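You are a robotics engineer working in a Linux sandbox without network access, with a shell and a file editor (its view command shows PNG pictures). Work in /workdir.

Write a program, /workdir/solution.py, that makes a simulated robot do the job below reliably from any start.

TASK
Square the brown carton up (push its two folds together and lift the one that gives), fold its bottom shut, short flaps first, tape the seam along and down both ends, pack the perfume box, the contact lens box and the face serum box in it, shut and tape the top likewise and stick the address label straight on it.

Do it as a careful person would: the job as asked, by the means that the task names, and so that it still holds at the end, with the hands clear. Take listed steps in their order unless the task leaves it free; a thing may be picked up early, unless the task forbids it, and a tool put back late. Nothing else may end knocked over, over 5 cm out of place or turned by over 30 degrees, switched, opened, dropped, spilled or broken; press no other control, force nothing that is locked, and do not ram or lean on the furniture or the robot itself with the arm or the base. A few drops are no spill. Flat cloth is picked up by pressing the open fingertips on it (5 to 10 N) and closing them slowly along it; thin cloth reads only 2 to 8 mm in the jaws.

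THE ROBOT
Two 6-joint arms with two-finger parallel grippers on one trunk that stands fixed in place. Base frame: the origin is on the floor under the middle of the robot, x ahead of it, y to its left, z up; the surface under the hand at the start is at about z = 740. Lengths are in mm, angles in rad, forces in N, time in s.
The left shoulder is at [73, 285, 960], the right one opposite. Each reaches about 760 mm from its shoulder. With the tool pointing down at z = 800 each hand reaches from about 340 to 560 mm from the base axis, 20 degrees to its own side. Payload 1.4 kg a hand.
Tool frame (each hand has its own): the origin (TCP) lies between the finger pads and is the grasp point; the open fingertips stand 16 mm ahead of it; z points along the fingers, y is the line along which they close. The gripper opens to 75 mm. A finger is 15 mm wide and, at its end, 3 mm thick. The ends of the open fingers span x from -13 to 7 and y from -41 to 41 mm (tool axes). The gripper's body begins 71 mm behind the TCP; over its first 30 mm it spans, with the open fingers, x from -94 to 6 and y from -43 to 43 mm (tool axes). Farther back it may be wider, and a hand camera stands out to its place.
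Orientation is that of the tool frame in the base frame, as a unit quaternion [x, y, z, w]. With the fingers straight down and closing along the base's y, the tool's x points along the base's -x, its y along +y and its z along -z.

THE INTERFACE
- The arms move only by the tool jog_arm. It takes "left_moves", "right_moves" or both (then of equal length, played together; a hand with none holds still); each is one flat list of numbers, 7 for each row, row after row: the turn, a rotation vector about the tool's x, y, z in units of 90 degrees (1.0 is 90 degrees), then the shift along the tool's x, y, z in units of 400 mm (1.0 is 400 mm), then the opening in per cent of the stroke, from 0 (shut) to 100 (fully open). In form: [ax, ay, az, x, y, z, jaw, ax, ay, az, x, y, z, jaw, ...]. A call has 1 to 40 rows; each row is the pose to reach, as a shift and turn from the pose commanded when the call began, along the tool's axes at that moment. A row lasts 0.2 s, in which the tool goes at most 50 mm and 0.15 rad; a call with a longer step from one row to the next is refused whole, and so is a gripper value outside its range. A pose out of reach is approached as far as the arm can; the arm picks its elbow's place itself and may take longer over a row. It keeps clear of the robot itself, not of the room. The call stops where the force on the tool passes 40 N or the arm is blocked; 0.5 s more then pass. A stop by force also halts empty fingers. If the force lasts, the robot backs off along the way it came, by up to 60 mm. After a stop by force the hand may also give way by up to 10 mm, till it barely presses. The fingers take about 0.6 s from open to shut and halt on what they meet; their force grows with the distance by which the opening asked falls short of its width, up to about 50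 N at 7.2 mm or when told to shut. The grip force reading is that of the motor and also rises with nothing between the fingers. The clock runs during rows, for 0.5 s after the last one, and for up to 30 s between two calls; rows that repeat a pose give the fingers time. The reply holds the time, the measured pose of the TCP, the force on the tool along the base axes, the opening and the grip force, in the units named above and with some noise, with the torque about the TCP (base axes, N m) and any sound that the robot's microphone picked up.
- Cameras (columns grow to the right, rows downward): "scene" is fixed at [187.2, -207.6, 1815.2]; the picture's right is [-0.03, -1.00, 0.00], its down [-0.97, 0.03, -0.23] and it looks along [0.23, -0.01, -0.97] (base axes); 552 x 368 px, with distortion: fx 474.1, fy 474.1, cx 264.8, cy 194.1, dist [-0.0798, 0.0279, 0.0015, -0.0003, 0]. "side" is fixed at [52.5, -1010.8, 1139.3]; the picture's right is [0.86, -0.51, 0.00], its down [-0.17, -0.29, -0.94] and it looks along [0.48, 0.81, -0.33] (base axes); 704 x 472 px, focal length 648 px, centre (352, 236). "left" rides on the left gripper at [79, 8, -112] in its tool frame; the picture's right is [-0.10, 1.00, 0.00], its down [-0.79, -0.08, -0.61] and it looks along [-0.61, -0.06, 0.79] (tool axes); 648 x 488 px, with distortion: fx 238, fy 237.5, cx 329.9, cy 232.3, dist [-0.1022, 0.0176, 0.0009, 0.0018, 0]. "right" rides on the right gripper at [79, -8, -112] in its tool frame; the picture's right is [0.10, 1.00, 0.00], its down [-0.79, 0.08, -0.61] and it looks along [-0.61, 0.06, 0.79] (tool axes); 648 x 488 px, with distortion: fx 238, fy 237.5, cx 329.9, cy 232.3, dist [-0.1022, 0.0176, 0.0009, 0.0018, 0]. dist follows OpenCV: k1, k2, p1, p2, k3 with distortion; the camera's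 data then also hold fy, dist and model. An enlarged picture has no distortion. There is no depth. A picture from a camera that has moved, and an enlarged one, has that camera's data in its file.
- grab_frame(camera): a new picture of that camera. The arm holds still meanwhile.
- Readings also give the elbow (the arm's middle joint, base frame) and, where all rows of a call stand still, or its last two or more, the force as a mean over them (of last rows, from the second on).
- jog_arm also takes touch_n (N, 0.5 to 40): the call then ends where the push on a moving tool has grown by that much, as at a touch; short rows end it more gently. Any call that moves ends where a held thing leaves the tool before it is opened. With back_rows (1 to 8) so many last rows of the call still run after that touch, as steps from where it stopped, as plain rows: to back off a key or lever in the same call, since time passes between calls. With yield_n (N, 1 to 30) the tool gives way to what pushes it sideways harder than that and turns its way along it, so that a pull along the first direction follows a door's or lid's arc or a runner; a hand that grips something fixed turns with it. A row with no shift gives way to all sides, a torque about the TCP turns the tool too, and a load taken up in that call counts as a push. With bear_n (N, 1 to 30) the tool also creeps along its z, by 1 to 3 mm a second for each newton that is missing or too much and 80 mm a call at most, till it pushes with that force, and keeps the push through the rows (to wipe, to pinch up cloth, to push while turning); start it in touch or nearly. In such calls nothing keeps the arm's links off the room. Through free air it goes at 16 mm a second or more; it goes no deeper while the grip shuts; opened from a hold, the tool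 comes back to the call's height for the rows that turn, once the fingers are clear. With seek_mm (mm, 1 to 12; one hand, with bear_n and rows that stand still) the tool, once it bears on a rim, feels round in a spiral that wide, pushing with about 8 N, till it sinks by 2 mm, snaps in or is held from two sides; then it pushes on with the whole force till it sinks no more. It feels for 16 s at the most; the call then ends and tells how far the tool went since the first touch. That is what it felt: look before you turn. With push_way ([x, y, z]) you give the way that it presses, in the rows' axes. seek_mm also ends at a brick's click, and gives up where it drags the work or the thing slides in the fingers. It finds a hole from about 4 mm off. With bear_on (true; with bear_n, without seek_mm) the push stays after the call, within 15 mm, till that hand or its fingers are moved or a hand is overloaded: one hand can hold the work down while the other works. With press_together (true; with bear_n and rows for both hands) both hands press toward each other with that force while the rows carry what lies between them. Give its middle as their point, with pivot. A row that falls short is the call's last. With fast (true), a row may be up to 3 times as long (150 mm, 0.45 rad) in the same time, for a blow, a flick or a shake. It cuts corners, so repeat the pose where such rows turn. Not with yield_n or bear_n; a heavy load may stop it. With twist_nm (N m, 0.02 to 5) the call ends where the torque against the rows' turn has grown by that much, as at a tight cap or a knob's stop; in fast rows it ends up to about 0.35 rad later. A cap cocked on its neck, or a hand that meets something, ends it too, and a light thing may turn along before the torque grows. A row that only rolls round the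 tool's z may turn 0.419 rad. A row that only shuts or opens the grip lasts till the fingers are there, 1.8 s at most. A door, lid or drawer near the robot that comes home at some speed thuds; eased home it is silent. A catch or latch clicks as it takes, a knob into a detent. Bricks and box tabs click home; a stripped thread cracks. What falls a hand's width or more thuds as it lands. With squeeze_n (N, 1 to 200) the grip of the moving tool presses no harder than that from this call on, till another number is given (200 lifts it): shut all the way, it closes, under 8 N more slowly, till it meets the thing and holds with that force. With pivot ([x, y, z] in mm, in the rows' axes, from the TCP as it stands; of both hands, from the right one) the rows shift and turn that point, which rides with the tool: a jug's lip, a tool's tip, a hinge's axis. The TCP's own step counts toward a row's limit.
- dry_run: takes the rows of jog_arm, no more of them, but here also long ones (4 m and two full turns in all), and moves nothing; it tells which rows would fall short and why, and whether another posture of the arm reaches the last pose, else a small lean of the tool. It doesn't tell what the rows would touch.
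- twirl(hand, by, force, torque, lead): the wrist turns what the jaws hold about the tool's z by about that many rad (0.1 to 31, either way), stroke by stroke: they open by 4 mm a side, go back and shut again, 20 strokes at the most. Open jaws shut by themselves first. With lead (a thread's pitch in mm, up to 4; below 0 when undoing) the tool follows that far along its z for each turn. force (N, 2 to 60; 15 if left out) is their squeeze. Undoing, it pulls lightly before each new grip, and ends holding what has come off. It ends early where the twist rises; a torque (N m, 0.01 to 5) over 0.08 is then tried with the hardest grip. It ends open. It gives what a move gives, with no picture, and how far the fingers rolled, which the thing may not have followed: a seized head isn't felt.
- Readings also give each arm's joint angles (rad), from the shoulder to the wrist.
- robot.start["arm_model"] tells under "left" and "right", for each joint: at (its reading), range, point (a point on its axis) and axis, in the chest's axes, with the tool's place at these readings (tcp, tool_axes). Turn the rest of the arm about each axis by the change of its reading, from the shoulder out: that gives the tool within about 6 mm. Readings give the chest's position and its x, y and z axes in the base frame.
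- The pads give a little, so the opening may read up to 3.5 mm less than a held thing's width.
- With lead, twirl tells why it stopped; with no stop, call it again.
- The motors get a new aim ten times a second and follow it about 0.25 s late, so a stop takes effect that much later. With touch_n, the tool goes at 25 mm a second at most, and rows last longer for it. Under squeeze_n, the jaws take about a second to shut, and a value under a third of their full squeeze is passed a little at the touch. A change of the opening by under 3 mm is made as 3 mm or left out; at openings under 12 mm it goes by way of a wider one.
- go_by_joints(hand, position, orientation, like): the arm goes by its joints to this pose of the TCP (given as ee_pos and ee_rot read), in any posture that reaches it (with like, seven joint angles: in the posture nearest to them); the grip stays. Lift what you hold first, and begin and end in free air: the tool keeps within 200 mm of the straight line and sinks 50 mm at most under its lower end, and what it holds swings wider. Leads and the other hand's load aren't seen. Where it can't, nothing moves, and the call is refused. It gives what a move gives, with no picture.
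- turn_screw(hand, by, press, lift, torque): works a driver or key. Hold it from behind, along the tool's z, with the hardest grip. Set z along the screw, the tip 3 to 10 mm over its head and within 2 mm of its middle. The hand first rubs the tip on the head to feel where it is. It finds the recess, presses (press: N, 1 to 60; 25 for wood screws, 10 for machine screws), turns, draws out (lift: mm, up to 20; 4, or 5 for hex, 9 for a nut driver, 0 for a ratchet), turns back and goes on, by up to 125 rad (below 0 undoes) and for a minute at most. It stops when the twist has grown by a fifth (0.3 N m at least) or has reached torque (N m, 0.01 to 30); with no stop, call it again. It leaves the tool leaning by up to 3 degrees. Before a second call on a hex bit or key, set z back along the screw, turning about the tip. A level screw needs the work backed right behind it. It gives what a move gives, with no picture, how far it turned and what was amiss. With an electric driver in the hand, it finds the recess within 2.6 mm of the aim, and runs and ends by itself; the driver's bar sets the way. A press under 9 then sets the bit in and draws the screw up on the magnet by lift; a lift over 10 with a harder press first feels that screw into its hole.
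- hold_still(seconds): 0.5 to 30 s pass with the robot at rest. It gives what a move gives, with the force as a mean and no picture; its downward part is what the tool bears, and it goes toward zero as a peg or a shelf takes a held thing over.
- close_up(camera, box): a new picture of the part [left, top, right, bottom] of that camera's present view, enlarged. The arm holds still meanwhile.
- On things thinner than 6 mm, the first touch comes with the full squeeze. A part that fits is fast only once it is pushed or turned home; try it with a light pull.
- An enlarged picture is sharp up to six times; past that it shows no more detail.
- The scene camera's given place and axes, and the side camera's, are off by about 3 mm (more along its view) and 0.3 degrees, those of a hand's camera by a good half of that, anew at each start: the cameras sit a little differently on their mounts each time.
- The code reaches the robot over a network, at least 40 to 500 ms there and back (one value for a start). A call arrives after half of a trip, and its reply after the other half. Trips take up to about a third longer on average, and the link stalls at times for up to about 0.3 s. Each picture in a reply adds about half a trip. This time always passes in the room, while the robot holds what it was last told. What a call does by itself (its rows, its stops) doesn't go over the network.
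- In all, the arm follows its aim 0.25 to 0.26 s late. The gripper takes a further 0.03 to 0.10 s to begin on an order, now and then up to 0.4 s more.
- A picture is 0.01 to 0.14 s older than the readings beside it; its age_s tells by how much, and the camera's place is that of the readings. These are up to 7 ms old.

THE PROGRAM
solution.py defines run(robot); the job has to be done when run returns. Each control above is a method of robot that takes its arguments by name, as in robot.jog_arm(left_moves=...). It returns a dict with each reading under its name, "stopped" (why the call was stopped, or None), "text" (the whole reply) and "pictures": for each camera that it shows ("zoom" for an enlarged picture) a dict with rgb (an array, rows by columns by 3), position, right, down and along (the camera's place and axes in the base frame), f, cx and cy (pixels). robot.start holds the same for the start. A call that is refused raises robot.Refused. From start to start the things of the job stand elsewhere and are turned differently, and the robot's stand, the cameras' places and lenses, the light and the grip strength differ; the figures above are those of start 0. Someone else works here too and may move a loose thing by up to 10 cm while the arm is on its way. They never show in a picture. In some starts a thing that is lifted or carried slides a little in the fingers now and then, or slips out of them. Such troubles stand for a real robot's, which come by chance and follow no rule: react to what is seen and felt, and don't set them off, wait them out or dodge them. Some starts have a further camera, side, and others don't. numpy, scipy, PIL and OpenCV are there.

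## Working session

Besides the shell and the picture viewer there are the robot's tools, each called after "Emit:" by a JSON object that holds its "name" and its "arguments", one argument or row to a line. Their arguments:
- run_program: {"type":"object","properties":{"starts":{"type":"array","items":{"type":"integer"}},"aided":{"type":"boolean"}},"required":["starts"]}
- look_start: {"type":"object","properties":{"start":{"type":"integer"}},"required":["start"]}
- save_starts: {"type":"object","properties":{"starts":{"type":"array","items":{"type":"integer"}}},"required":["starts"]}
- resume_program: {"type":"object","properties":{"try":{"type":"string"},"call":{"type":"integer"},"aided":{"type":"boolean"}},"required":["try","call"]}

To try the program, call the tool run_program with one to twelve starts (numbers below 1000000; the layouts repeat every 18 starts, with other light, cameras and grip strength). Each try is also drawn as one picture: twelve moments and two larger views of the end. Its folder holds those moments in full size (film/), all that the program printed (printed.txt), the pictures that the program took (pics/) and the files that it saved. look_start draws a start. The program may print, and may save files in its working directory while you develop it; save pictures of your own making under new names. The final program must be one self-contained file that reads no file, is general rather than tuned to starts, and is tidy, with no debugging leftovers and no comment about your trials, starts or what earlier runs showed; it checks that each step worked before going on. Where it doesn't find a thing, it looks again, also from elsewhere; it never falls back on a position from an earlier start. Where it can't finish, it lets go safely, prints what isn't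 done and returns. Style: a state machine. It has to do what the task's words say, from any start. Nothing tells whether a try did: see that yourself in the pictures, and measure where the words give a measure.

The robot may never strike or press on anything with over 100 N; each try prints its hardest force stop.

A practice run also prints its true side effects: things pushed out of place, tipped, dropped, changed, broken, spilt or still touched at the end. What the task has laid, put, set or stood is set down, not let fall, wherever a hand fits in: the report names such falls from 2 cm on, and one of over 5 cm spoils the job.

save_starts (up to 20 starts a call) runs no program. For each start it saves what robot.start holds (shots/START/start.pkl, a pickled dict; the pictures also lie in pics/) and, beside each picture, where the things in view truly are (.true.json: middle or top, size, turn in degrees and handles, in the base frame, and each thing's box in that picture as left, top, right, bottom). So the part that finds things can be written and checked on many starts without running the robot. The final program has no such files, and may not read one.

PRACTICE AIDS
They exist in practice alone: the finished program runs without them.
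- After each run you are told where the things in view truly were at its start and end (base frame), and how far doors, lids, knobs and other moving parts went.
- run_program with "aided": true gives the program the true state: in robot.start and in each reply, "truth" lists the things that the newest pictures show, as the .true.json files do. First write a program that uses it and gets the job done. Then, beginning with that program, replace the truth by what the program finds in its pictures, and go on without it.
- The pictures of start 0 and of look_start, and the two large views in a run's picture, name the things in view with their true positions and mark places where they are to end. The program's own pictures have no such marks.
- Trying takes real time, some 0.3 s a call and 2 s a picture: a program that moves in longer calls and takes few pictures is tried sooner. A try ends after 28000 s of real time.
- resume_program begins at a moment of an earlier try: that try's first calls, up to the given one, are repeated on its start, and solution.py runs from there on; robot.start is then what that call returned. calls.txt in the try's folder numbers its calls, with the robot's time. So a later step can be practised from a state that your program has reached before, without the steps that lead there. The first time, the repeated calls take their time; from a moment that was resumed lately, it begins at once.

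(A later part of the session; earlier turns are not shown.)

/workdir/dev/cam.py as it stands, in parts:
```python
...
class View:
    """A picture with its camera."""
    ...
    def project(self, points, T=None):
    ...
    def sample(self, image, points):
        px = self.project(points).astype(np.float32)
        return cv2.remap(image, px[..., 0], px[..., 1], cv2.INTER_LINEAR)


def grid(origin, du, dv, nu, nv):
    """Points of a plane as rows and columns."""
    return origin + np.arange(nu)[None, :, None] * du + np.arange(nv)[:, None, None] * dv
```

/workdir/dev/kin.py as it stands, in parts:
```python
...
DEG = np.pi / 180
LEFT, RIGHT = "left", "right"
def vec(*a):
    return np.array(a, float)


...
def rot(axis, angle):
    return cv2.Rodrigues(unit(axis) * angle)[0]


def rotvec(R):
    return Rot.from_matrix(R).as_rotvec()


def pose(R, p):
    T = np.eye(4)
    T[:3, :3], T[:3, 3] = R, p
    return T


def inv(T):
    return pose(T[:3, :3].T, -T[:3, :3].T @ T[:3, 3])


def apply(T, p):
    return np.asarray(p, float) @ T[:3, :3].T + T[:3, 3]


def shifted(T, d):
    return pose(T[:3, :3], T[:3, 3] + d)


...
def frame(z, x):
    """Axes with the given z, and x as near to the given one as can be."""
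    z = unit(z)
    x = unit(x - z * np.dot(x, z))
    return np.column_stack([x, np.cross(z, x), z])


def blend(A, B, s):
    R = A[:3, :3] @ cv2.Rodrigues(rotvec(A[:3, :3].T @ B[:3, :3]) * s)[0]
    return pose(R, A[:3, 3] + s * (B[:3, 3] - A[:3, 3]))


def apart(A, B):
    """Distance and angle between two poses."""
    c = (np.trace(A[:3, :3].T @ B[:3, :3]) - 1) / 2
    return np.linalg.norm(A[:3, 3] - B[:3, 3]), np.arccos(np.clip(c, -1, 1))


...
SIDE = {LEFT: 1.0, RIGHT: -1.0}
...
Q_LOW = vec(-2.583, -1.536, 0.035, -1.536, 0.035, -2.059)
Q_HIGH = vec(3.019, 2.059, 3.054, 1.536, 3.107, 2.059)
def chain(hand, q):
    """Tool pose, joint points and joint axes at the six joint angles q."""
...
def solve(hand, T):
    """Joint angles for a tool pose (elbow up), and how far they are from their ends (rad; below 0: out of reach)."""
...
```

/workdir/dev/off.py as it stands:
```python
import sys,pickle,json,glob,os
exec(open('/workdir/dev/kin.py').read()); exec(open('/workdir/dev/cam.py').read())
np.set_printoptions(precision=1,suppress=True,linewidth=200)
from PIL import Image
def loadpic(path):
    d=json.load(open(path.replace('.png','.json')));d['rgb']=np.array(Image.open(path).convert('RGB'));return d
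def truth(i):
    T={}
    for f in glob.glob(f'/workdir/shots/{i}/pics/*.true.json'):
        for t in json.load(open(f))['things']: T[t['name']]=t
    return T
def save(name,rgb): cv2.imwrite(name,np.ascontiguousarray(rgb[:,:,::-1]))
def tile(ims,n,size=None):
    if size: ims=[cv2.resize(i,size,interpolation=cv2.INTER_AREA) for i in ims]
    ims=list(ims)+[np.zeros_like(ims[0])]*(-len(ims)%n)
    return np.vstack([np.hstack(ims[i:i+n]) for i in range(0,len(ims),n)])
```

View /tmp/a.png

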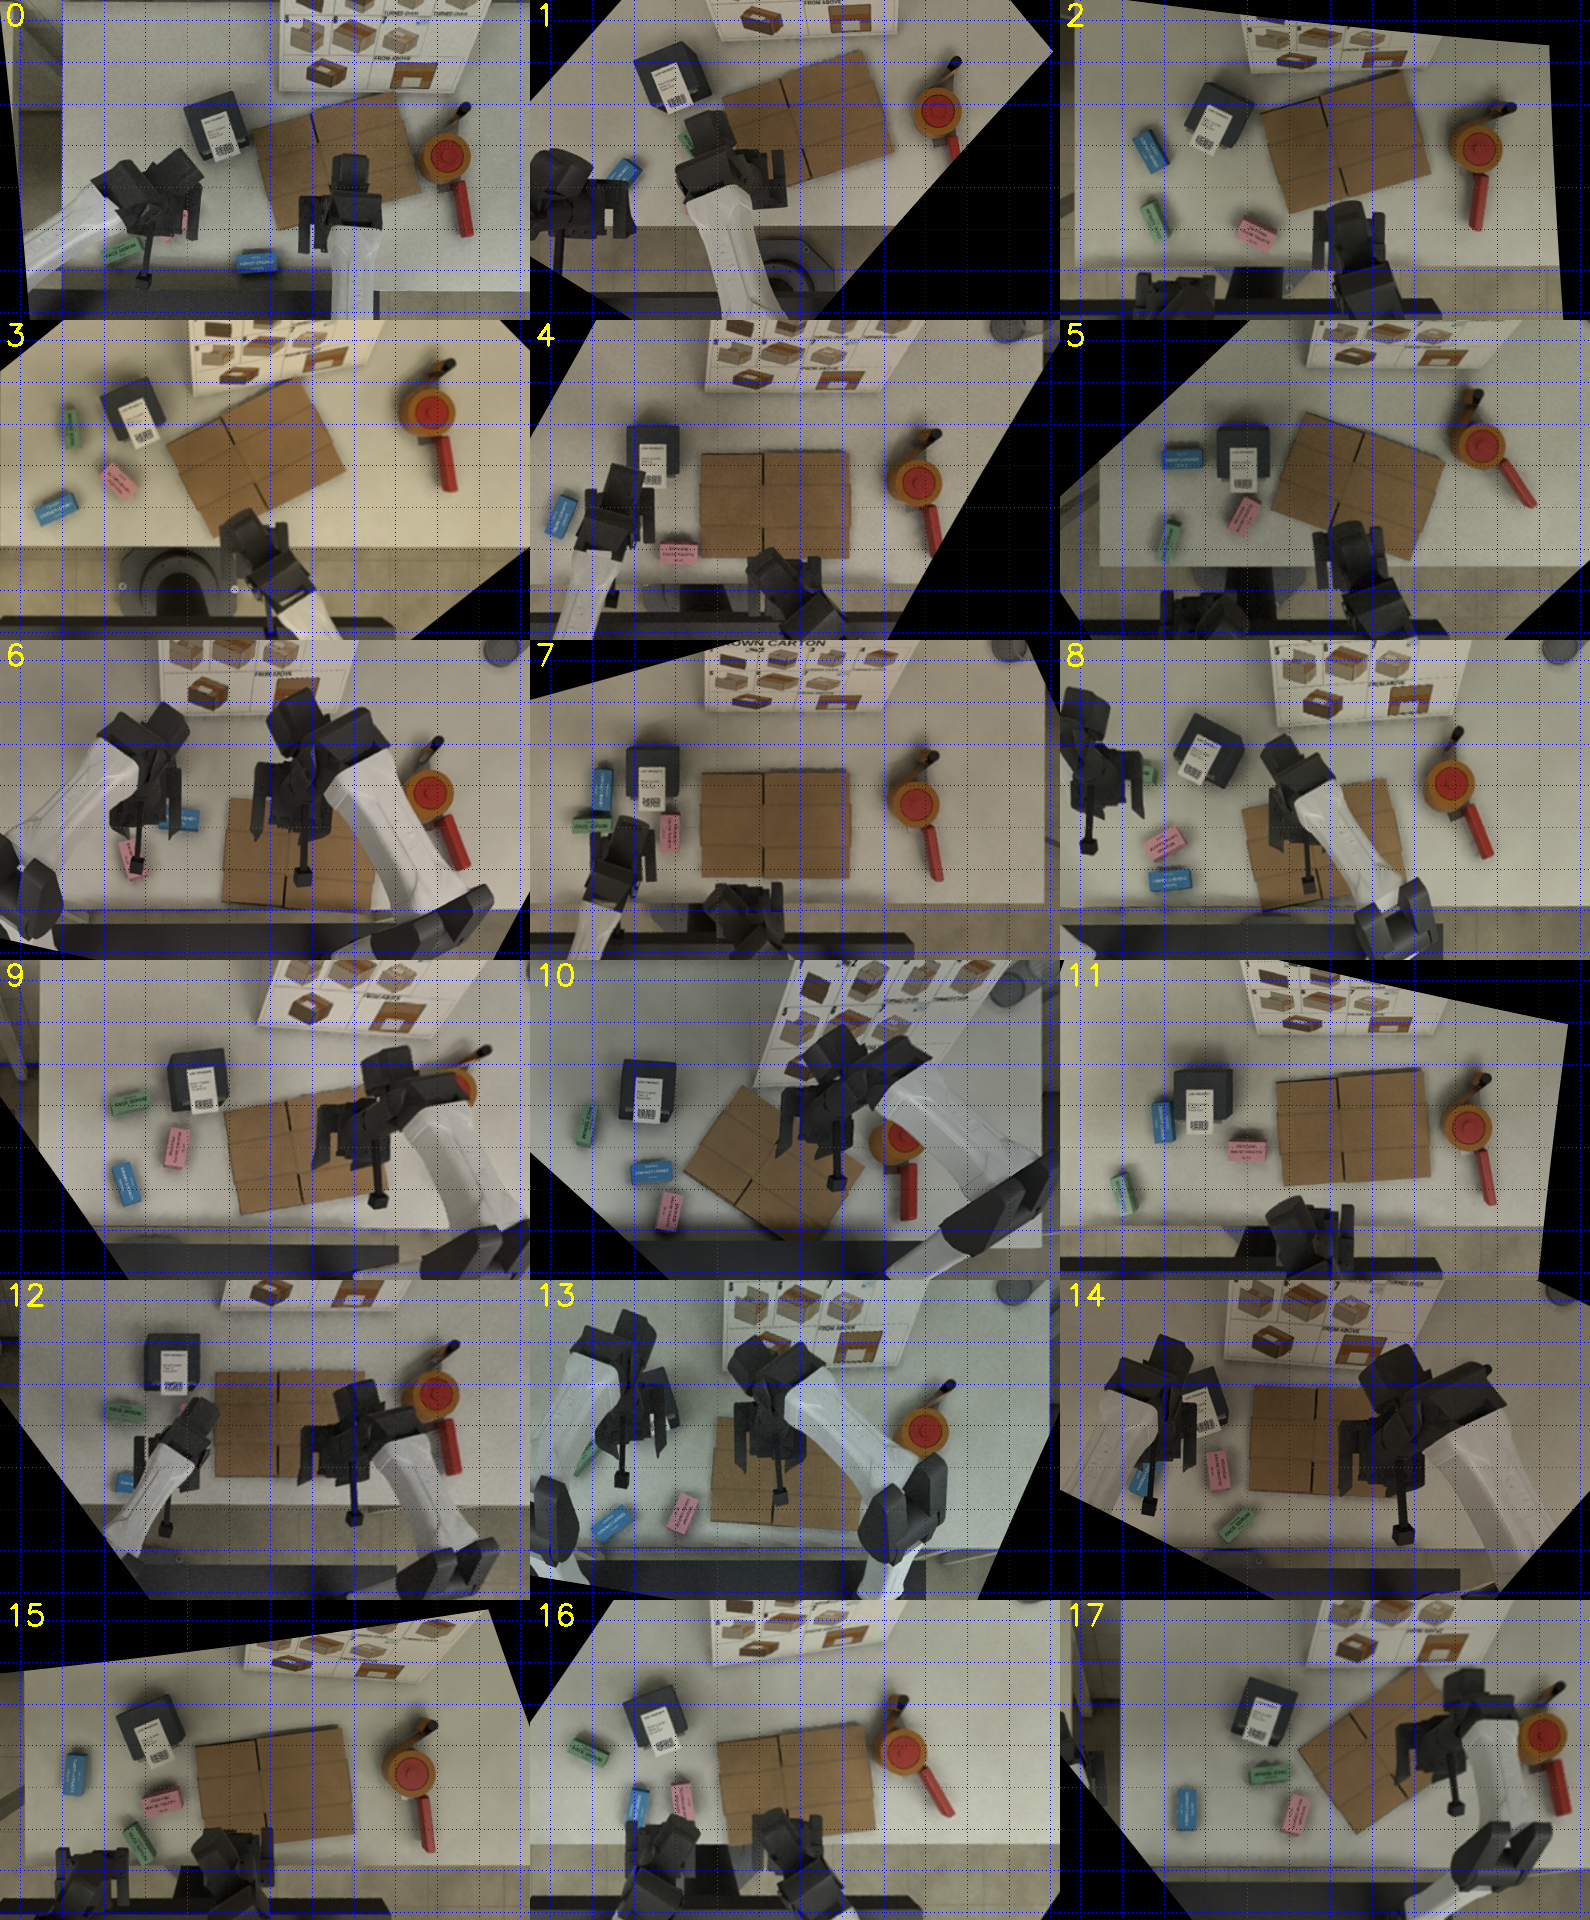

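```bash
cd /workdir && cat > dev/rig0.py <<'EOF'
import pickle, time, os
np.set_printoptions(precision=1,suppress=True,linewidth=200)
def down(yaw=0.,pitch=0.,roll=0.):
    """tool down; yaw about base z; pitch>0 leans fingers outward (toward tool -x)"""
    return rot(Z,yaw*DEG)@rot(Y,-pitch*DEG)@rot(X,roll*DEG)@np.diag([-1.,1,-1])
def tip(R,p,off=(0,0,16)): return pose(R,np.array(p,float)-R@np.array(off,float))
CAL={RIGHT:(vec(-0.71,-0.18,0.92,-0.38,1.03,-1.95)*DEG,vec(1.12,7.33,3.9)),LEFT:(vec(0.39,0.3,-0.31,3.78,1.2,3.03)*DEG,vec(18.44,4.2,-2.52))}
_log=open('log.txt','w')
def log(*a): print(*a,file=_log,flush=True)
class Counter:
    def __init__(s,r): s.r=r;s.n=0
    def __getattr__(s,k):
        def f(**kw):
            s.n+=1
            return getattr(s.r,k)(**kw)
        return f
class Rig:
    def __init__(s,robot,resume=None):
        s.r=Counter(robot); s.last=robot.start
        s.raw={h:s.read(h) for h in (LEFT,RIGHT)}
        s.jaw={h:100. for h in (LEFT,RIGHT)}
        s.k=0;s.mem={}
        if resume:
            d=pickle.load(open(glob.glob(f'/workdir/runs/{resume[0]}_*/{resume[1]}.ck')[0],'rb'))
            s.raw,s.jaw,s.r.n,s.last,s.mem=d
    def ck(s,name):
        s.last=s.r.hold_still(seconds=0.5)
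        pickle.dump((s.raw,s.jaw,s.r.n,s.last,s.mem),open(name+'.ck','wb'));print('CK',name,s.r.n);log('CK',name,s.r.n)
    def true(s,h,T): return shifted(chain(h,solve(h,T)[0]+CAL[h][0])[0],CAL[h][1])
    def toraw(s,h,T):
        q,m=solve(h,shifted(T,-CAL[h][1]));q=q-CAL[h][0]
        if m<-0.25 or np.any(q<Q_LOW+.02) or np.any(q>Q_HIGH-.02): raise Exception(f'reach {h} {T[:3,3]} {q/DEG} {m}')
        return chain(h,q)[0]
    @property
    def cmd(s): return {h:s.true(h,s.raw[h]) for h in s.raw}
    def read(s,h): return pose(Rot.from_quat(s.last[h+'_ee_rot']).as_matrix(),s.last[h+'_ee_pos'])
    def meas(s,h): return s.true(h,s.read(h))
    def q(s,h): return np.delete(s.last[h+'_joint angles'],2)
    def F(s,h): return np.array(s.last.get(h+'_mean force',s.last[h+'_wrist_force']))
    def show(s,tag,hs=(LEFT,RIGHT)):
        for h in hs:
            M=s.meas(h);C=s.cmd[h]
            log(f"{tag} t={s.last['time']} {h[0]} p",M[:3,3],'dp',M[:3,3]-C[:3,3],'dr',rotvec(M[:3,:3]@C[:3,:3].T)/DEG,'F',s.F(h),'gap',s.last[h+'_finger_gap'],s.last[h+'_grasp_force'],s.last['stopped'] or '')
    def heard(s):
        for l in s.last['text'].split('\n'):
            if not l.startswith(('left_','right_','time','chest','left joints','right joints')): log('   TEXT',l)
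    def goj(s,h,T):
        T=s.toraw(h,T)
        s.last=s.r.go_by_joints(hand=h,position=T[:3,3].tolist(),orientation=Rot.from_matrix(T[:3,:3]).as_quat().tolist())
        s.raw[h]=T;s.heard()
    def rows(s,paths,jaws=None,**kw):
        n=max(len(p) for p in paths.values())
        paths={h:[s.toraw(h,T) for T in list(p)+[p[-1]]*(n-len(p))] for h,p in paths.items()}
        for i in range(0,n,40):
            a={}
            for h,p in paths.items():
                j=s.jaw[h] if not jaws or h not in jaws else jaws[h]
                m=[]
                for T in p[i:i+40]:
                    D=inv(s.raw[h])@T
                    m+=list(rotvec(D[:3,:3])/(np.pi/2))+list(D[:3,3]/400)+[j]
                a[h+'_moves']=[float(v) for v in m]
            s.last=s.r.jog_arm(**a,**kw);s.heard()
            for h,p in paths.items():
                s.raw[h]=p[min(i+39,n-1)]
                if jaws and h in jaws: s.jaw[h]=jaws[h]
            if s.last['stopped']:
                log('STOP',s.last['stopped'])
                for h in paths: s.raw[h]=s.read(h)
                return False
        return True
    def move(s,left=None,right=None,v=35.,w=0.12,jaws=None,**kw):
        ways={h:(p if isinstance(p,list) else [p]) for h,p in ((LEFT,left),(RIGHT,right)) if p is not None}
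        k=max(len(p) for p in ways.values())
        cur=s.cmd;paths={h:[] for h in ways}
        for i in range(k):
            tg={h:p[min(i,len(p)-1)] for h,p in ways.items()}
            n=max(1,int(np.ceil(max(max(apart(cur[h],tg[h])[0]/v,apart(cur[h],tg[h])[1]/w) for h in ways))))
            for h in ways:
                paths[h]+=[blend(cur[h],tg[h],(j+1)/n) for j in range(n)]
                cur[h]=tg[h]
        return s.rows(paths,jaws,**kw)
    def by(s,h,d,**kw): return s.move(**{h:shifted(s.cmd[h],np.array(d,float))},**kw)
    def grip(s,h,j,n=1,**kw): return s.rows({h:[s.cmd[h]]*n},{h:j},**kw)
    def pic(s,cam,name=None,box=None):
        r=s.r.close_up(camera=cam,box=[int(b) for b in box]) if box is not None else s.r.grab_frame(camera=cam)
        p=list(r['pictures'].values())[0]
        s.truth=r.get('truth',[])
        if name:
            s.k+=1
            im=p['rgb'][:,:,::-1].copy();cv2.putText(im,name,(5,22),0,.7,(0,255,255),2)
            cv2.imwrite(f'v{s.k:03d}_{name}.png',im)
        return p
    def zoom(s,cam,at,r,name=None):
        v=s.mem.get(cam)
        if v is None: v=s.mem[cam]=View(s.pic(cam))
        c=v.project(at);k=r*v.f[0]/np.linalg.norm(v.T[:3,3]-at);w,h=v.size
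        b=[max(0,c[0]-k*1.5),max(0,c[1]-k),min(w,c[0]+k*1.5),min(h,c[1]+k)]
        return s.pic(cam,name,b)
    def angles(s,tag='',fresh=False):
        T={t['name'].replace('brown carton','c'):t for t in (s.truth if fresh else s.last.get('truth',[]))}
        c=T.get('c',{})
        log(tag,'carton',c.get('centre'),c.get('yaw'),c.get('tilt'),' '.join(sorted(f"{''.join(w[0] for w in k.split()[1:3])}={t['now']:.0f}" for k,t in T.items() if 'now' in t)))
        return T
import glob
EOF
cat > mk.sh <<'EOF'
#!/bin/bash
cd /workdir; cat dev/kin.py dev/cam.py dev/rig0.py ${1:-dev/exp.py} > solution.py; python3 -m py_compile solution.py
EOF
cat > v.py <<'EOF'
#!/usr/bin/env python3
# v.py [run] [cols] [width] [pattern]: montage of saved v*.png of a run + log
import sys,glob,cv2,numpy as np
runs=sorted(glob.glob('/workdir/runs/*'))
r=runs[-1] if len(sys.argv)<2 or sys.argv[1]=='-' else glob.glob(f'/workdir/runs/{sys.argv[1]}_*')[0]
n=int(sys.argv[2]) if len(sys.argv)>2 else 3
w=int(sys.argv[3]) if len(sys.argv)>3 else 480
fs=sorted(glob.glob(r+'/v'+(sys.argv[4] if len(sys.argv)>4 else '')+'*.png'))
if fs:
    ims=[cv2.resize(cv2.imread(f),(w,w*2//3),interpolation=cv2.INTER_AREA) for f in fs]
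    ims=[(255*(i/255.)**0.75).astype(np.uint8) for i in ims]
    ims+=[np.zeros_like(ims[0])]*(-len(ims)%n)
    cv2.imwrite('/tmp/a.png',np.vstack([np.hstack(ims[i:i+n]) for i in range(0,len(ims),n)]))
if len(sys.argv)<=4: print(r);print(open(r+'/log.txt').read())
EOF
chmod +x v.py
cat > dev/exp.py <<'EOF'
def run(robot):
    g=Rig(robot)
    def look(n):
        g.zoom('side',vec(400,-110,830),190,n);g.angles(n,True)
    g.goj(RIGHT,pose(down(0),(400,-330,950)))
    g.goj(LEFT,pose(down(0),(387,112,900)))
    g.move(left=pose(down(0),(387,112,765)))
    g.grip(LEFT,0,3,squeeze_n=8);g.show('grip',[LEFT])
    g.by(LEFT,(0,0,60));g.move(left=pose(down(0),(290,250,825)));g.by(LEFT,(0,0,-60),v=15);g.grip(LEFT,100,squeeze_n=200);g.by(LEFT,(0,0,120))
    L=down(90,0);R=down(-90,-30)
    L=down(-90+180,0) if False else down(-90,0)
    g.ck('a')
    # left: flat edge (+x) toward the carton (-y) -> yaw +90 ; right: flat edge toward +y -> yaw -90
    for h,R in ((LEFT,down(90,-30)),(RIGHT,down(-90,-30))):
        log(h,solve(h,tip(R,(400,50 if h==LEFT else -330,742)))[0]/DEG)
    for h,R in ((LEFT,down(-90,0)),(RIGHT,down(90,0))):
        log(h,solve(h,tip(R,(400,50 if h==LEFT else -330,742)))[0]/DEG)
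    for h,R in ((LEFT,down(0,0,-30)),(RIGHT,down(0,0,30))):
        log(h,R[:,2],solve(h,tip(R,(400,50 if h==LEFT else -330,742)))[0]/DEG)
    L=down(0,0,-25);R=down(0,0,35)
    g.move(left=tip(L,(400,60,800)),right=tip(R,(400,-345,800)),jaws={LEFT:0,RIGHT:0})
    for z in (750,745,740,735):
        g.move(left=tip(L,(400,55,z)),right=tip(R,(400,-340,z)),v=15);g.show(f'z{z}')
    g.ck('b')
    look('b')
    for k in range(1,7):
        g.move(left=tip(L,(400,55-5*k,738)),right=tip(R,(400,-340+7*k,738)),v=5);g.show(f'k{k}')
        look(f'k{k}')
    g.ck('c')
EOF
./mk.sh
```

```text
(no output)
```

Emit:
{"name": "run_program", "arguments": {
  "starts": [7],
  "aided": true
}}

```text
start 7: the program crashed; ended at 36 s after 31 calls; force stops 8, the hardest at 49 N; side effects: lp label feed is still touched; lp carton right is still touched; picture: runs/005_start7/film.png
truly, at the start (base frame, mm): brown carton middle [400.0, -65.0, 742.0], turned -90.0 degrees; perfume box middle [387.0, 112.0, 758.0], turned 179.0 degrees; brown carton inside top [355.0, -65.0, 818.0], turned -90.0 degrees; contact lens box middle [488.0, 273.0, 753.0], turned 177.0 degrees; face serum box middle [404.0, 296.0, 757.0], turned -89.0 degrees; address label middle [498.0, 150.0, 815.0], turned -90.0 degrees; brown carton left bottom flap middle [315.0, -35.0, 748.0], turned to 0.0 degrees (shut 90.0, open 0.0); label feeder middle [531.0, 150.0, 777.0], turned -90.0 degrees; brown carton front bottom flap middle [311.0, -65.0, 742.0], turned to 0.0 degrees (shut 90.0, open 0.0); brown carton left wall middle [400.0, -35.0, 748.0], turned to 2.0 degrees (shut 90.0, open 0.0); brown carton back bottom flap middle [311.0, -215.0, 751.0], turned to 0.0 degrees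 (shut 90.0, open 0.0); brown carton right bottom flap middle [315.0, -245.0, 744.0], turned to -0.0 degrees (shut 90.0, open 0.0); brown carton back wall middle [400.0, -215.0, 751.0], turned to 178.0 degrees (shut 90.0, open 0.0); brown carton left top flap middle [485.0, -35.0, 748.0], turned to 0.0 degrees (shut 90.0, open 0.0); brown carton front top flap middle [489.0, -65.0, 742.0], turned to 0.0 degrees (shut 90.0, open 0.0); brown carton right wall middle [400.0, -245.0, 744.0], turned to 2.0 degrees (shut 90.0, open 0.0)
truly, at the end (base frame, mm): brown carton middle [400.0, -56.0, 742.0], turned -90.0 degrees; perfume box middle [293.0, 248.0, 758.0], turned -179.0 degrees; brown carton inside top [355.0, -56.0, 818.0], turned -90.0 degrees; contact lens box middle [488.0, 273.0, 753.0], turned 177.0 degrees; face serum box middle [404.0, 296.0, 757.0], turned -89.0 degrees; address label middle [498.0, 150.0, 815.0], turned -90.0 degrees; brown carton right wall middle [400.0, -236.0, 744.0], turned to 2.0 degrees (shut 90.0, open 0.0); brown carton left wall middle [400.0, -26.0, 748.0], turned to 2.0 degrees (shut 90.0, open 0.0); brown carton back wall middle [400.0, -206.0, 751.0], turned to 178.0 degrees (shut 90.0, open 0.0); brown carton left bottom flap middle [315.0, -26.0, 748.0], turned to 0.0 degrees (shut 90.0, open 0.0); brown carton left top flap middle [485.0, -26.0, 748.0], turned to 0.0 degrees (shut 90.0, open 0.0); brown carton right bottom flap middle [315.0, -236.0, 744.0], turned to -0.0 degrees (shut 90.0, open 0.0); brown carton back top flap middle [489.0, -206.0, 751.0], turned to 0.0 degrees (shut 90.0, open 0.0); brown carton front bottom flap middle [311.0, -56.0, 742.0], turned to 0.0 degrees (shut 90.0, open 0.0); brown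 carton front top flap middle [489.0, -56.0, 742.0], turned to 0.0 degrees (shut 90.0, open 0.0); brown carton back bottom flap middle [311.0, -206.0, 751.0], turned to 0.0 degrees (shut 90.0, open 0.0)
truly, parts that move: brown carton left bottom flap turns from 90 (shut) to 0 (open) degrees: 0 at the start, 0 to 0 on the way, 0 at the end; brown carton front bottom flap turns from 90 (shut) to 0 (open) degrees: 0 at the start, 0 to 0 on the way, 0 at the end; brown carton left wall turns from 90 (shut) to 0 (open) degrees: 2 at the start, 2 to 2 on the way, 2 at the end; brown carton back bottom flap turns from 90 (shut) to 0 (open) degrees: 0 at the start, 0 to 0 on the way, 0 at the end; brown carton right bottom flap turns from 90 (shut) to 0 (open) degrees: -0 at the start, -0 to -0 on the way, -0 at the end; brown carton back wall turns from 90 (shut) to 0 (open) degrees: 178 at the start, 178 to 178 on the way, 178 at the end; brown carton left top flap turns from 90 (shut) to 0 (open) degrees: 0 at the start, 0 to 0 on the way, 0 at the end; brown carton front top flap turns from 90 (shut) to 0 (open) degrees: 0 at the start, 0 to 0 on the way, 0 at the end
CK a 10
CK b 16
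Traceback (most recent call last):
  File "solution.py", line 308, in run
    g.ck('c')
    ~~~~^^^^^
  File "solution.py", line 202, in ck
    pickle.dump((s.raw,s.jaw,s.r.n,s.last,s.mem),open(name+'.ck','wb'));print('CK',name,s.r.n);log('CK',name,s.r.n)
    ~~~~~~~~~~~^^^^^^^^^^^^^^^^^^^^^^^^^^^^^^^^^^^^^^^^^^^^^^^^^^^^^^^^
_pickle.PicklingError: Can't pickle <class '<run_path>.View'>: import of module '<run_path>' failed
```

```bash
cd /workdir && ./v.py
```

```text
/workdir/runs/005_start7
grip t=7.2 l p [385.  118.9 769. ] dp [-2.   6.9  4. ] dr [1.9 0.2 0.6] F [-1.4  0.5  7.9] gap 46.5 6.9 
CK a 10
left [ 19.6  42.5 115.2  11.3  61.9 112.3]
right [-25.1  49.1 101.2  43.5  63.1  61.6]
left [ 40.9  52.4  80.5  47.1  90.  -49.1]
right [  2.4  33.5 116.5  30.1  90.  -87.6]
left [ 0.  -0.5 -0.9] [22.5 46.7 99.  21.8 62.5 25.5]
right [ 0.   0.5 -0.9] [-17.5  49.3  93.8  46.8  61.5 -20. ]
z750 t=18.7 l p [398.8  63.1 775.8] dp [-1.2  1.4 11.3] dr [ 0.4  0.4 -0.1] F [-10.2   7.3  29.6] gap 0.0 46.0 
z750 t=18.7 r p [ 399.  -350.6  764. ] dp [-1.  -1.5  0.9] dr [-0.3 -0.1  0.3] F [-3.   0.8  1.5] gap 0.0 45.7 
z745 t=19.5 l p [397.9  63.9 772.2] dp [-2.1  2.2 12.7] dr [ 0.5  0.6 -0.1] F [-8.5  5.9 31.3] gap 0.0 45.3 
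z745 t=19.5 r p [ 398.4 -347.9  762.2] dp [-1.6  1.3  4.1] dr [ 0.6  0.  -0. ] F [-5.2  2.7  5.1] gap 0.0 46.3 
   TEXT stops so far: 1, the hardest at 42 N
   TEXT stopped in row 1 (left hand): the force on the tool passed its limit at 42 N (the readings are from after the stop); the commanded pose is now the measured one
STOP stopped in row 1 (left hand): the force on the tool passed its limit at 42 N (the readings are from after the stop); the commanded pose is now the measured one
z740 t=20.6 l p [399.8  60.1 778.2] dp [0. 0. 0.] dr [0. 0. 0.] F [-2.6 -0.1  7.9] gap 0.0 0.1 stopped in row 1 (left hand): the force on the tool passed its limit at 42 N (the readings are from after the stop); the commanded pose is now the measured one
z740 t=20.6 r p [ 398.2 -344.5  762.8] dp [0. 0. 0.] dr [0. 0. 0.] F [ 4.4 -2.6  0.7] gap 0.0 46.1 stopped in row 1 (left hand): the force on the tool passed its limit at 42 N (the readings are from after the stop); the commanded pose is now the measured one
   TEXT stops so far: 2, the hardest at 49 N
   TEXT stopped in row 2 (left hand): the force on the tool passed its limit at 49 N (the readings are from after the stop); the commanded pose is now the measured one
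STOP stopped in row 2 (left hand): the force on the tool passed its limit at 49 N (the readings are from after the stop); the commanded pose is now the measured one
z735 t=21.8 l p [399.   57.8 778.3] dp [0. 0. 0.] dr [0. 0. 0.] F [-4.9  2.1 13.1] gap 0.0 0.1 stopped in row 2 (left hand): the force on the tool passed its limit at 49 N (the readings are from after the stop); the commanded pose is now the measured one
z735 t=21.8 r p [ 399.3 -343.9  761.8] dp [0. 0. 0.] dr [0. 0. 0.] F [1.6 0.1 2.9] gap 0.0 46.4 stopped in row 2 (left hand): the force on the tool passed its limit at 49 N (the readings are from after the stop); the commanded pose is now the measured one
CK b 16
b carton [400.0, -65.0, 742.0] -90.0 0 bb=0 bt=0 bw=178 fb=0 ft=0 lb=0 lt=0 lw=2 rb=-0
   TEXT stops so far: 3, the hardest at 49 N
   TEXT stopped in row 6 (left hand): the force on the tool passed its limit at 48 N (the readings are from after the stop); the commanded pose is now the measured one
STOP stopped in row 6 (left hand): the force on the tool passed its limit at 48 N (the readings are from after the stop); the commanded pose is now the measured one
k1 t=25.4 l p [397.9  57.  778.6] dp [0. 0. 0.] dr [0. 0. 0.] F [-8.1  4.8 16.9] gap 0.0 0.1 stopped in row 6 (left hand): the force on the tool passed its limit at 48 N (the readings are from after the stop); the commanded pose is now the measured one
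k1 t=25.4 r p [ 400.3 -342.   760.8] dp [0. 0. 0.] dr [0. 0. 0.] F [-3.6  1.3  2.7] gap 0.0 45.7 stopped in row 6 (left hand): the force on the tool passed its limit at 48 N (the readings are from after the stop); the commanded pose is now the measured one
k1 carton [400.0, -65.0, 742.0] -90.0 0 bb=0 bt=0 bw=178 fb=0 ft=0 lb=0 lt=0 lw=2 rb=-0
   TEXT stops so far: 4, the hardest at 49 N
   TEXT stopped in row 3 (left hand): the force on the tool passed its limit at 40 N (the readings are from after the stop); the commanded pose is now the measured one
STOP stopped in row 3 (left hand): the force on the tool passed its limit at 40 N (the readings are from after the stop); the commanded pose is now the measured one
k2 t=26.9 l p [398.7  56.3 780.2] dp [0. 0. 0.] dr [0. 0. 0.] F [ 3.3 -1.2  6.5] gap 0.0 0.2 stopped in row 3 (left hand): the force on the tool passed its limit at 40 N (the readings are from after the stop); the commanded pose is now the measured one
k2 t=26.9 r p [ 400.3 -341.1  760.4] dp [0. 0. 0.] dr [0. 0. 0.] F [-2.2  0.   1.3] gap 0.0 45.7 stopped in row 3 (left hand): the force on the tool passed its limit at 40 N (the readings are from after the stop); the commanded pose is now the measured one
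k2 carton [400.0, -65.0, 742.0] -90.0 0 bb=0 bt=0 bw=178 fb=0 ft=0 lb=0 lt=0 lw=2 rb=-0
   TEXT stops so far: 5, the hardest at 49 N
   TEXT stopped in row 6 (left hand): the force on the tool passed its limit at 46 N (the readings are from after the stop); the commanded pose is now the measured one
STOP stopped in row 6 (left hand): the force on the tool passed its limit at 46 N (the readings are from after the stop); the commanded pose is now the measured one
k3 t=29.1 l p [399.   56.7 776.4] dp [0. 0. 0.] dr [0. 0. 0.] F [-6.7  3.3 14.9] gap 0.0 0.0 stopped in row 6 (left hand): the force on the tool passed its limit at 46 N (the readings are from after the stop); the commanded pose is now the measured one
k3 t=29.1 r p [ 400.9 -332.8  758.6] dp [0. 0. 0.] dr [0. 0. 0.] F [-3.2  1.6  3.3] gap 0.0 46.1 stopped in row 6 (left hand): the force on the tool passed its limit at 46 N (the readings are from after the stop); the commanded pose is now the measured one
k3 carton [400.0, -65.0, 742.0] -90.0 0 bb=0 bt=0 bw=178 fb=0 ft=0 lb=0 lt=0 lw=2 rb=-0
   TEXT stops so far: 6, the hardest at 49 N
   TEXT stopped in row 5 (left hand): the force on the tool passed its limit at 47 N (the readings are from after the stop); the commanded pose is now the measured one
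STOP stopped in row 5 (left hand): the force on the tool passed its limit at 47 N (the readings are from after the stop); the commanded pose is now the measured one
k4 t=30.9 l p [399.6  56.6 775.2] dp [0. 0. 0.] dr [0. 0. 0.] F [-6.4  4.3 14.7] gap 0.0 0.1 stopped in row 5 (left hand): the force on the tool passed its limit at 47 N (the readings are from after the stop); the commanded pose is now the measured one
k4 t=30.9 r p [ 401.6 -329.4  757.8] dp [0. 0. 0.] dr [0. 0. 0.] F [-5.1  1.1  3.9] gap 0.0 46.1 stopped in row 5 (left hand): the force on the tool passed its limit at 47 N (the readings are from after the stop); the commanded pose is now the measured one
k4 carton [400.0, -64.0, 742.0] -90.0 0 bb=0 bt=0 bw=178 fb=0 ft=0 lb=0 lt=0 lw=2 rb=-0
   TEXT stops so far: 7, the hardest at 49 N
   TEXT stopped in row 6 (left hand): the force on the tool passed its limit at 43 N (the readings are from after the stop); the commanded pose is now the measured one
STOP stopped in row 6 (left hand): the force on the tool passed its limit at 43 N (the readings are from after the stop); the commanded pose is now the measured one
k5 t=32.9 l p [400.   56.  774.7] dp [0. 0. 0.] dr [0. 0. 0.] F [-6.1  4.3 13.8] gap 0.0 0.0 stopped in row 6 (left hand): the force on the tool passed its limit at 43 N (the readings are from after the stop); the commanded pose is now the measured one
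k5 t=32.9 r p [ 401.9 -323.8  756.5] dp [0. 0. 0.] dr [0. 0. 0.] F [-2.5  0.6  2.5] gap 0.0 45.9 stopped in row 6 (left hand): the force on the tool passed its limit at 43 N (the readings are from after the stop); the commanded pose is now the measured one
k5 carton [400.0, -60.0, 742.0] -90.0 0 bb=0 bt=0 bw=178 fb=0 ft=0 lb=0 lt=0 lw=2 rb=-0
   TEXT stops so far: 8, the hardest at 49 N
   TEXT stopped in row 6 (left hand): the force on the tool passed its limit at 45 N (the readings are from after the stop); the commanded pose is now the measured one
STOP stopped in row 6 (left hand): the force on the tool passed its limit at 45 N (the readings are from after the stop); the commanded pose is now the measured one
k6 t=34.8 l p [400.6  55.6 773.6] dp [0. 0. 0.] dr [0. 0. 0.] F [-5.4  4.5 15.2] gap 0.0 0.1 stopped in row 6 (left hand): the force on the tool passed its limit at 45 N (the readings are from after the stop); the commanded pose is now the measured one
k6 t=34.8 r p [ 401.6 -319.4  755.5] dp [0. 0. 0.] dr [0. 0. 0.] F [-3.5  1.1  1.5] gap 0.0 46.0 stopped in row 6 (left hand): the force on the tool passed its limit at 45 N (the readings are from after the stop); the commanded pose is now the measured one
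k6 carton [400.0, -56.0, 742.0] -90.0 0 bb=0 bt=0 bw=178 fb=0 ft=0 lb=0 lt=0 lw=2 rb=-0
```

View /tmp/a.png

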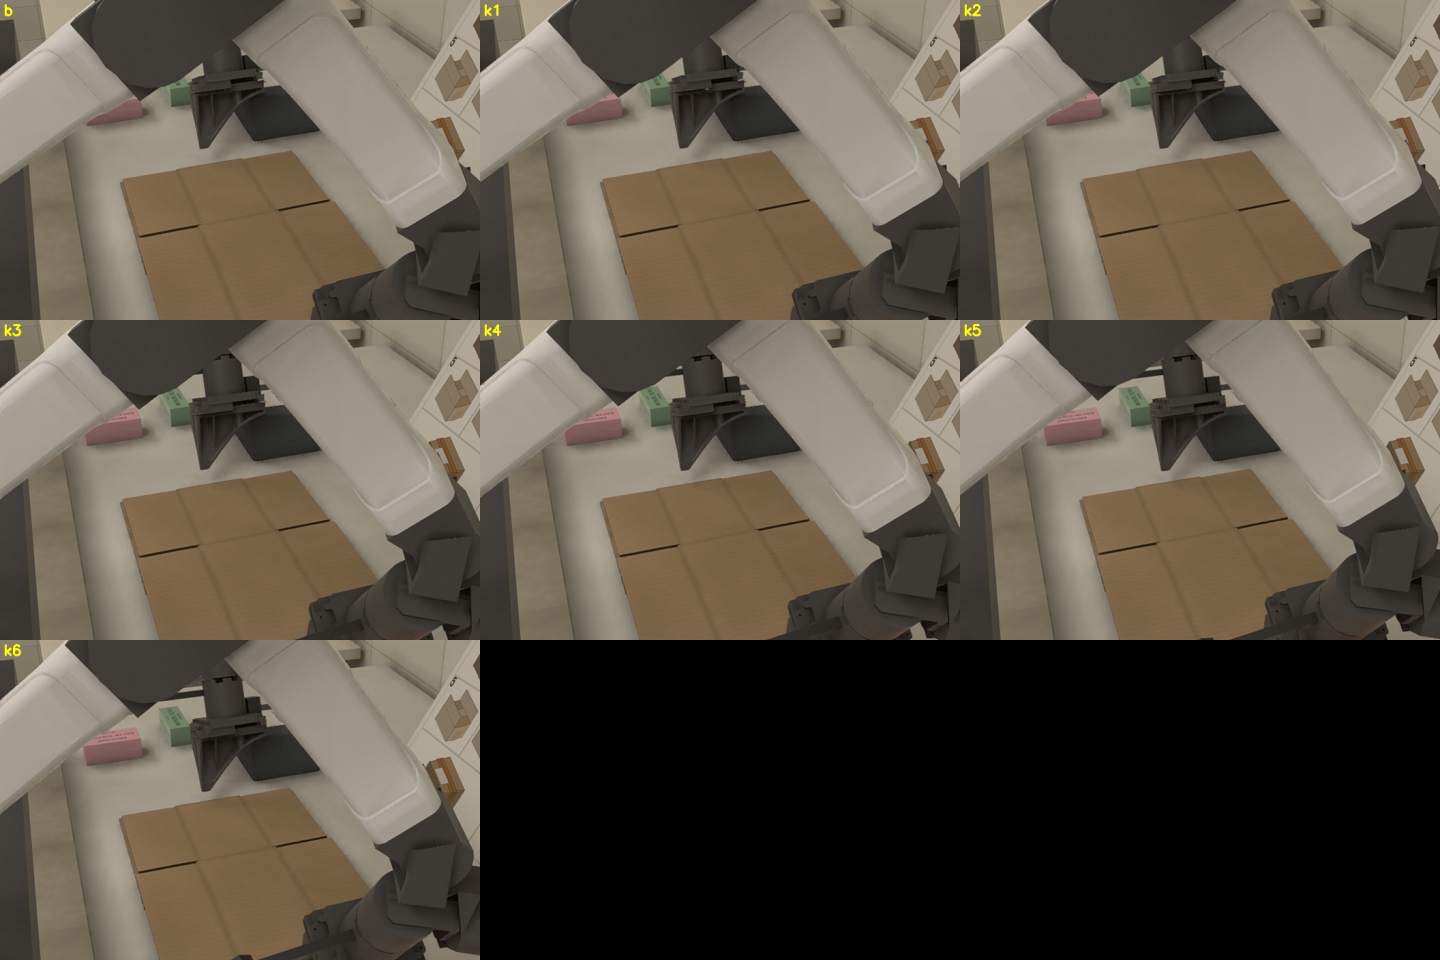

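```bash
cd /workdir && cat > /tmp/t.py <<'EOF'
exec(open('/workdir/dev/off.py').read())
s=pickle.load(open('/workdir/shots/3/start.pkl','rb'))
v=View(loadpic('/workdir/runs/002_start3/pics/010_zoom.png'))
T=pose(Rot.from_quat(s['right_ee_rot']).as_matrix(),s['right_ee_pos'])
ims=[]
for y in (-40,0):
    im=v.sample(v.rgb,apply(T,grid(vec(120,y,-190),-X/2.5,Z/2.5,650,560)))
    im=(255*(im/255.)**0.55).astype(np.uint8)
    for x in range(-120,121,20):
        im[::3,int((120-x)*2.5)]=(255,0,0) if x==0 else (0,0,255); cv2.putText(im,str(x),(int((120-x)*2.5),12),0,.4,(255,255,0))
    for z in range(-180,30,20):
        im[int((z+190)*2.5),::3]=(255,0,0) if z==0 else (0,0,255); cv2.putText(im,str(z),(0,int((z+190)*2.5)),0,.4,(255,255,0))
    ims.append(im)
save('/tmp/a.png',tile(ims,2))
EOF
python3 /tmp/t.py
```

```text
(no output)
```

View /tmp/a.png

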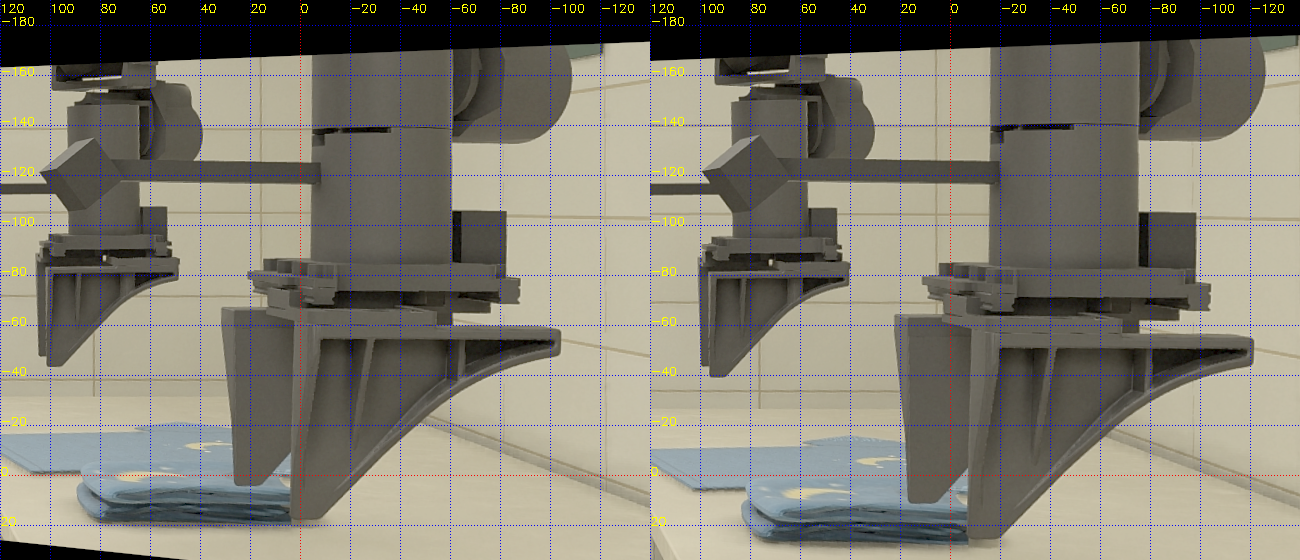

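```bash
cd /workdir && cat > dev/body.py <<'EOF'

# ---------------------------------------------------------------- shapes and clearance

TABLE = 740.0
TIP = vec(0, 0, 16)
# Balls (x, y, z, radius) in the tool frame; a finger's y counts from its inner face.
FINGER = np.array([
    (3, 1.5, 14, 2), (-6, 1.5, 14, 2), (2, 3, 0, 4), (-10, 3, 4, 3), (-21, 3, -2, 3), (0, 6, -15, 6), (-17, 5, -16, 6),
    (-34, 4, -16, 4), (-2, 9, -32, 8), (-22, 8, -33, 9), (-48, 5, -31, 5), (-3, 17, -50, 9), (-25, 12, -50, 11),
    (-48, 8, -49, 9), (-66, 5, -43, 6), (-82, 4, -50, 6), (-98, 3, -53, 6)], float)
PALM = np.array(
    [(x, y, -74, 13) for x in (-6, -31, -57, -83) for y in (-31, 0, 31)]
    + [(-44, 0, z, 31) for z in (-95, -118, -142, -166)] + [(-84, 0, -96, 16)]
    + [(x, 0, -122, 8) for x in (-5, 15, 35, 55)] + [(85, 0, -120, 23)], float)


def hand_balls(gap):
    one = FINGER + vec(0, gap / 2, 0, 0)
    return np.vstack([one, one * vec(1, -1, 1, 1), PALM])


def arm_balls(hand, q):
    _, p, axes = chain(hand, q)
    away = SIDE[hand] * axes[4]
    balls = [np.r_[p[4] + 46 * away, 34], np.r_[(p[3] + p[4]) / 2 + 30 * away, 32], np.r_[p[3], 42]]
    balls += [np.r_[p[2] + s * (p[3] - p[2]), 42] for s in (0, 0.2, 0.4, 0.6, 0.8)]
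    return np.array(balls)


def balls_at(hand, T, gap, load=None):
    """The balls of hand, load and arm with the tool at T, in the base frame."""
    b = hand_balls(gap) if load is None else np.vstack([hand_balls(gap), load])
    return np.vstack([np.column_stack([apply(T, b[:, :3]), b[:, 3]]), arm_balls(hand, solve(hand, T)[0])])


def box_distance(T, half, balls):
    d = np.abs((balls[:, :3] - T[:3, 3]) @ T[:3, :3]) - half
    return np.linalg.norm(np.maximum(d, 0), axis=1) + np.minimum(d.max(1), 0) - balls[:, 3]


def clearance(balls, boxes):
    return min([box_distance(T, half, balls).min() for T, half in boxes], default=999.0)


def ball_clearance(a, b):
    return (np.linalg.norm(a[:, None, :3] - b[None, :, :3], axis=2) - a[:, None, 3] - b[None, :, 3]).min()


def block(x, y, yaw, size, foot=TABLE):
    """An upright box as (pose of its middle, half sizes)."""
    return pose(rot(Z, yaw), (x, y, foot + size[2] / 2)), np.array(size, float) / 2
EOF
sed -i 's#dev/cam.py dev/rig0.py#dev/cam.py dev/body.py dev/rig0.py#' mk.sh
cat >> dev/off.py <<'EOF'
exec(open('/workdir/dev/body.py').read())
def down(yaw=0.,pitch=0.,roll=0.): return rot(Z,yaw*DEG)@rot(Y,-pitch*DEG)@rot(X,roll*DEG)@np.diag([-1.,1,-1])
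def tip(R,p,off=(0,0,16)): return pose(R,np.array(p,float)-R@np.array(off,float))
EOF
python3 - <<'EOF'
import re
s=open('/workdir/dev/rig0.py').read()
s=s.replace("""        v=s.mem.get(cam)
        if v is None: v=s.mem[cam]=View(s.pic(cam))
""","""        if cam not in s.mem: s.mem[cam]=s.pic(cam)
        v=View(s.mem[cam])
""")
s=s.replace("""                log('STOP',s.last['stopped'])
                for h in paths: s.raw[h]=s.read(h)
                return False
""","""                for h in paths: s.raw[h]=s.read(h)
                if 'passed its limit' in s.last['stopped'] or 'block' in s.last['stopped']:
                    s.show('stop');s.zoom('scene',vec(400,-110,830),220,'stop');s.zoom('side',vec(400,-110,830),220,'stop');raise SystemExit
                return False
""")
s=s.replace("s.last[h+'_grasp_force'],s.last['stopped'] or '')","s.last[h+'_grasp_force'])")
open('/workdir/dev/rig0.py','w').write(s)
EOF
cat > /tmp/t.py <<'EOF'
exec(open('/workdir/dev/off.py').read())
obs=[block(531,150,0,(118,120,75)),block(470,150,0,(50,60,2),813),block(455,-475,0,(100,100,55)),block(335,-515,0.2,(130,30,42)),block(404,296,0,(34,92,34)),block(488,273,0,(96,44,26)),block(290,250,0,(88,46,36))]
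for h,p,Rs in ((LEFT,(380,48,740),[(70,0,0),(70,-20,0),(70,-30,0),(0,30,-25),(0,20,-20)]),(RIGHT,(370,-330,740),[(-90,-30,0),(-90,-20,0),(-90,-10,0),(0,30,30),(0,30,20)])):
  for a in Rs:
    T=tip(down(*a),p);b=balls_at(h,T,0);q,m=solve(h,T)
    print(h,a,q/DEG,round(m,2),'obs',clearance(b,obs).round(),'table',np.sort(b[:,2]-b[:,3]-740)[4].round())
EOF
python3 /tmp/t.py
```

```text
left (70, 0, 0) [ 32.2  42.7  99.8  37.5  90.  102.2] 0.28 obs 4.0 table 9.0
left (70, -20, 0) [ 23.5  44.9 103.4  30.4  70.   93.7] 0.42 obs -2.0 table 5.0
left (70, -30, 0) [ 19.7  48.2 103.1  28.9  60.   89.7] 0.49 obs 2.0 table 2.0
left (0, 30, -25) [ 32.4  31.8 133.1 -22.7  83.5  27.9] 0.73 obs 25.0 table 6.0
left (0, 20, -20) [ 32.1  33.8 121.6  -2.6  83.2  30.2] 0.93 obs 16.0 table 8.0
right (-90, -30, 0) [-27.2  45.8 109.1  39.8  63.6  59.3] 0.84 obs -9.0 table 2.0
right (-90, -20, 0) [-23.3  39.4 114.8  34.   71.7  65.3] 0.92 obs -9.0 table 5.0
right (-90, -10, 0) [-18.7  34.2 119.3  29.7  80.5  71. ] 0.82 obs 7.0 table 7.0
right (0, 30, 30) [-24.2  29.8 134.    2.   50.7 -27.4] 0.71 obs 27.0 table 6.0
right (0, 30, 20) [-19.4  24.5 140.6  -7.2  61.4 -19.1] 0.6 obs 43.0 table 7.0
```

```bash
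cd /workdir && cat > dev/exp.py <<'EOF'
def run(robot):
    g=Rig(robot,('005','a'))
    def look(n,cam='scene'):
        g.zoom(cam,vec(400,-110,800),190,n);g.angles(n,True)
    L=down(0,20,-20);R=down(0,30,30)
    g.move(left=tip(L,(385,60,800)),right=tip(R,(390,-340,800)),jaws={LEFT:0,RIGHT:0})
    for z in (748,744,741,738):
        g.move(left=tip(L,(385,54,z)),right=tip(R,(390,-335,z)),v=15);g.show(f'z{z}')
    g.ck('b')
    for k in range(1,7):
        g.move(left=tip(L,(385,54-4*k,740)),right=tip(R,(390,-335+6*k,740)),v=5);g.show(f'k{k}')
        if k>1: look(f'k{k}')
        if g.angles().get('c left wall',{'now':0})['now']>8: break
    g.ck('c')
EOF
./mk.sh
```

```text
(no output)
```

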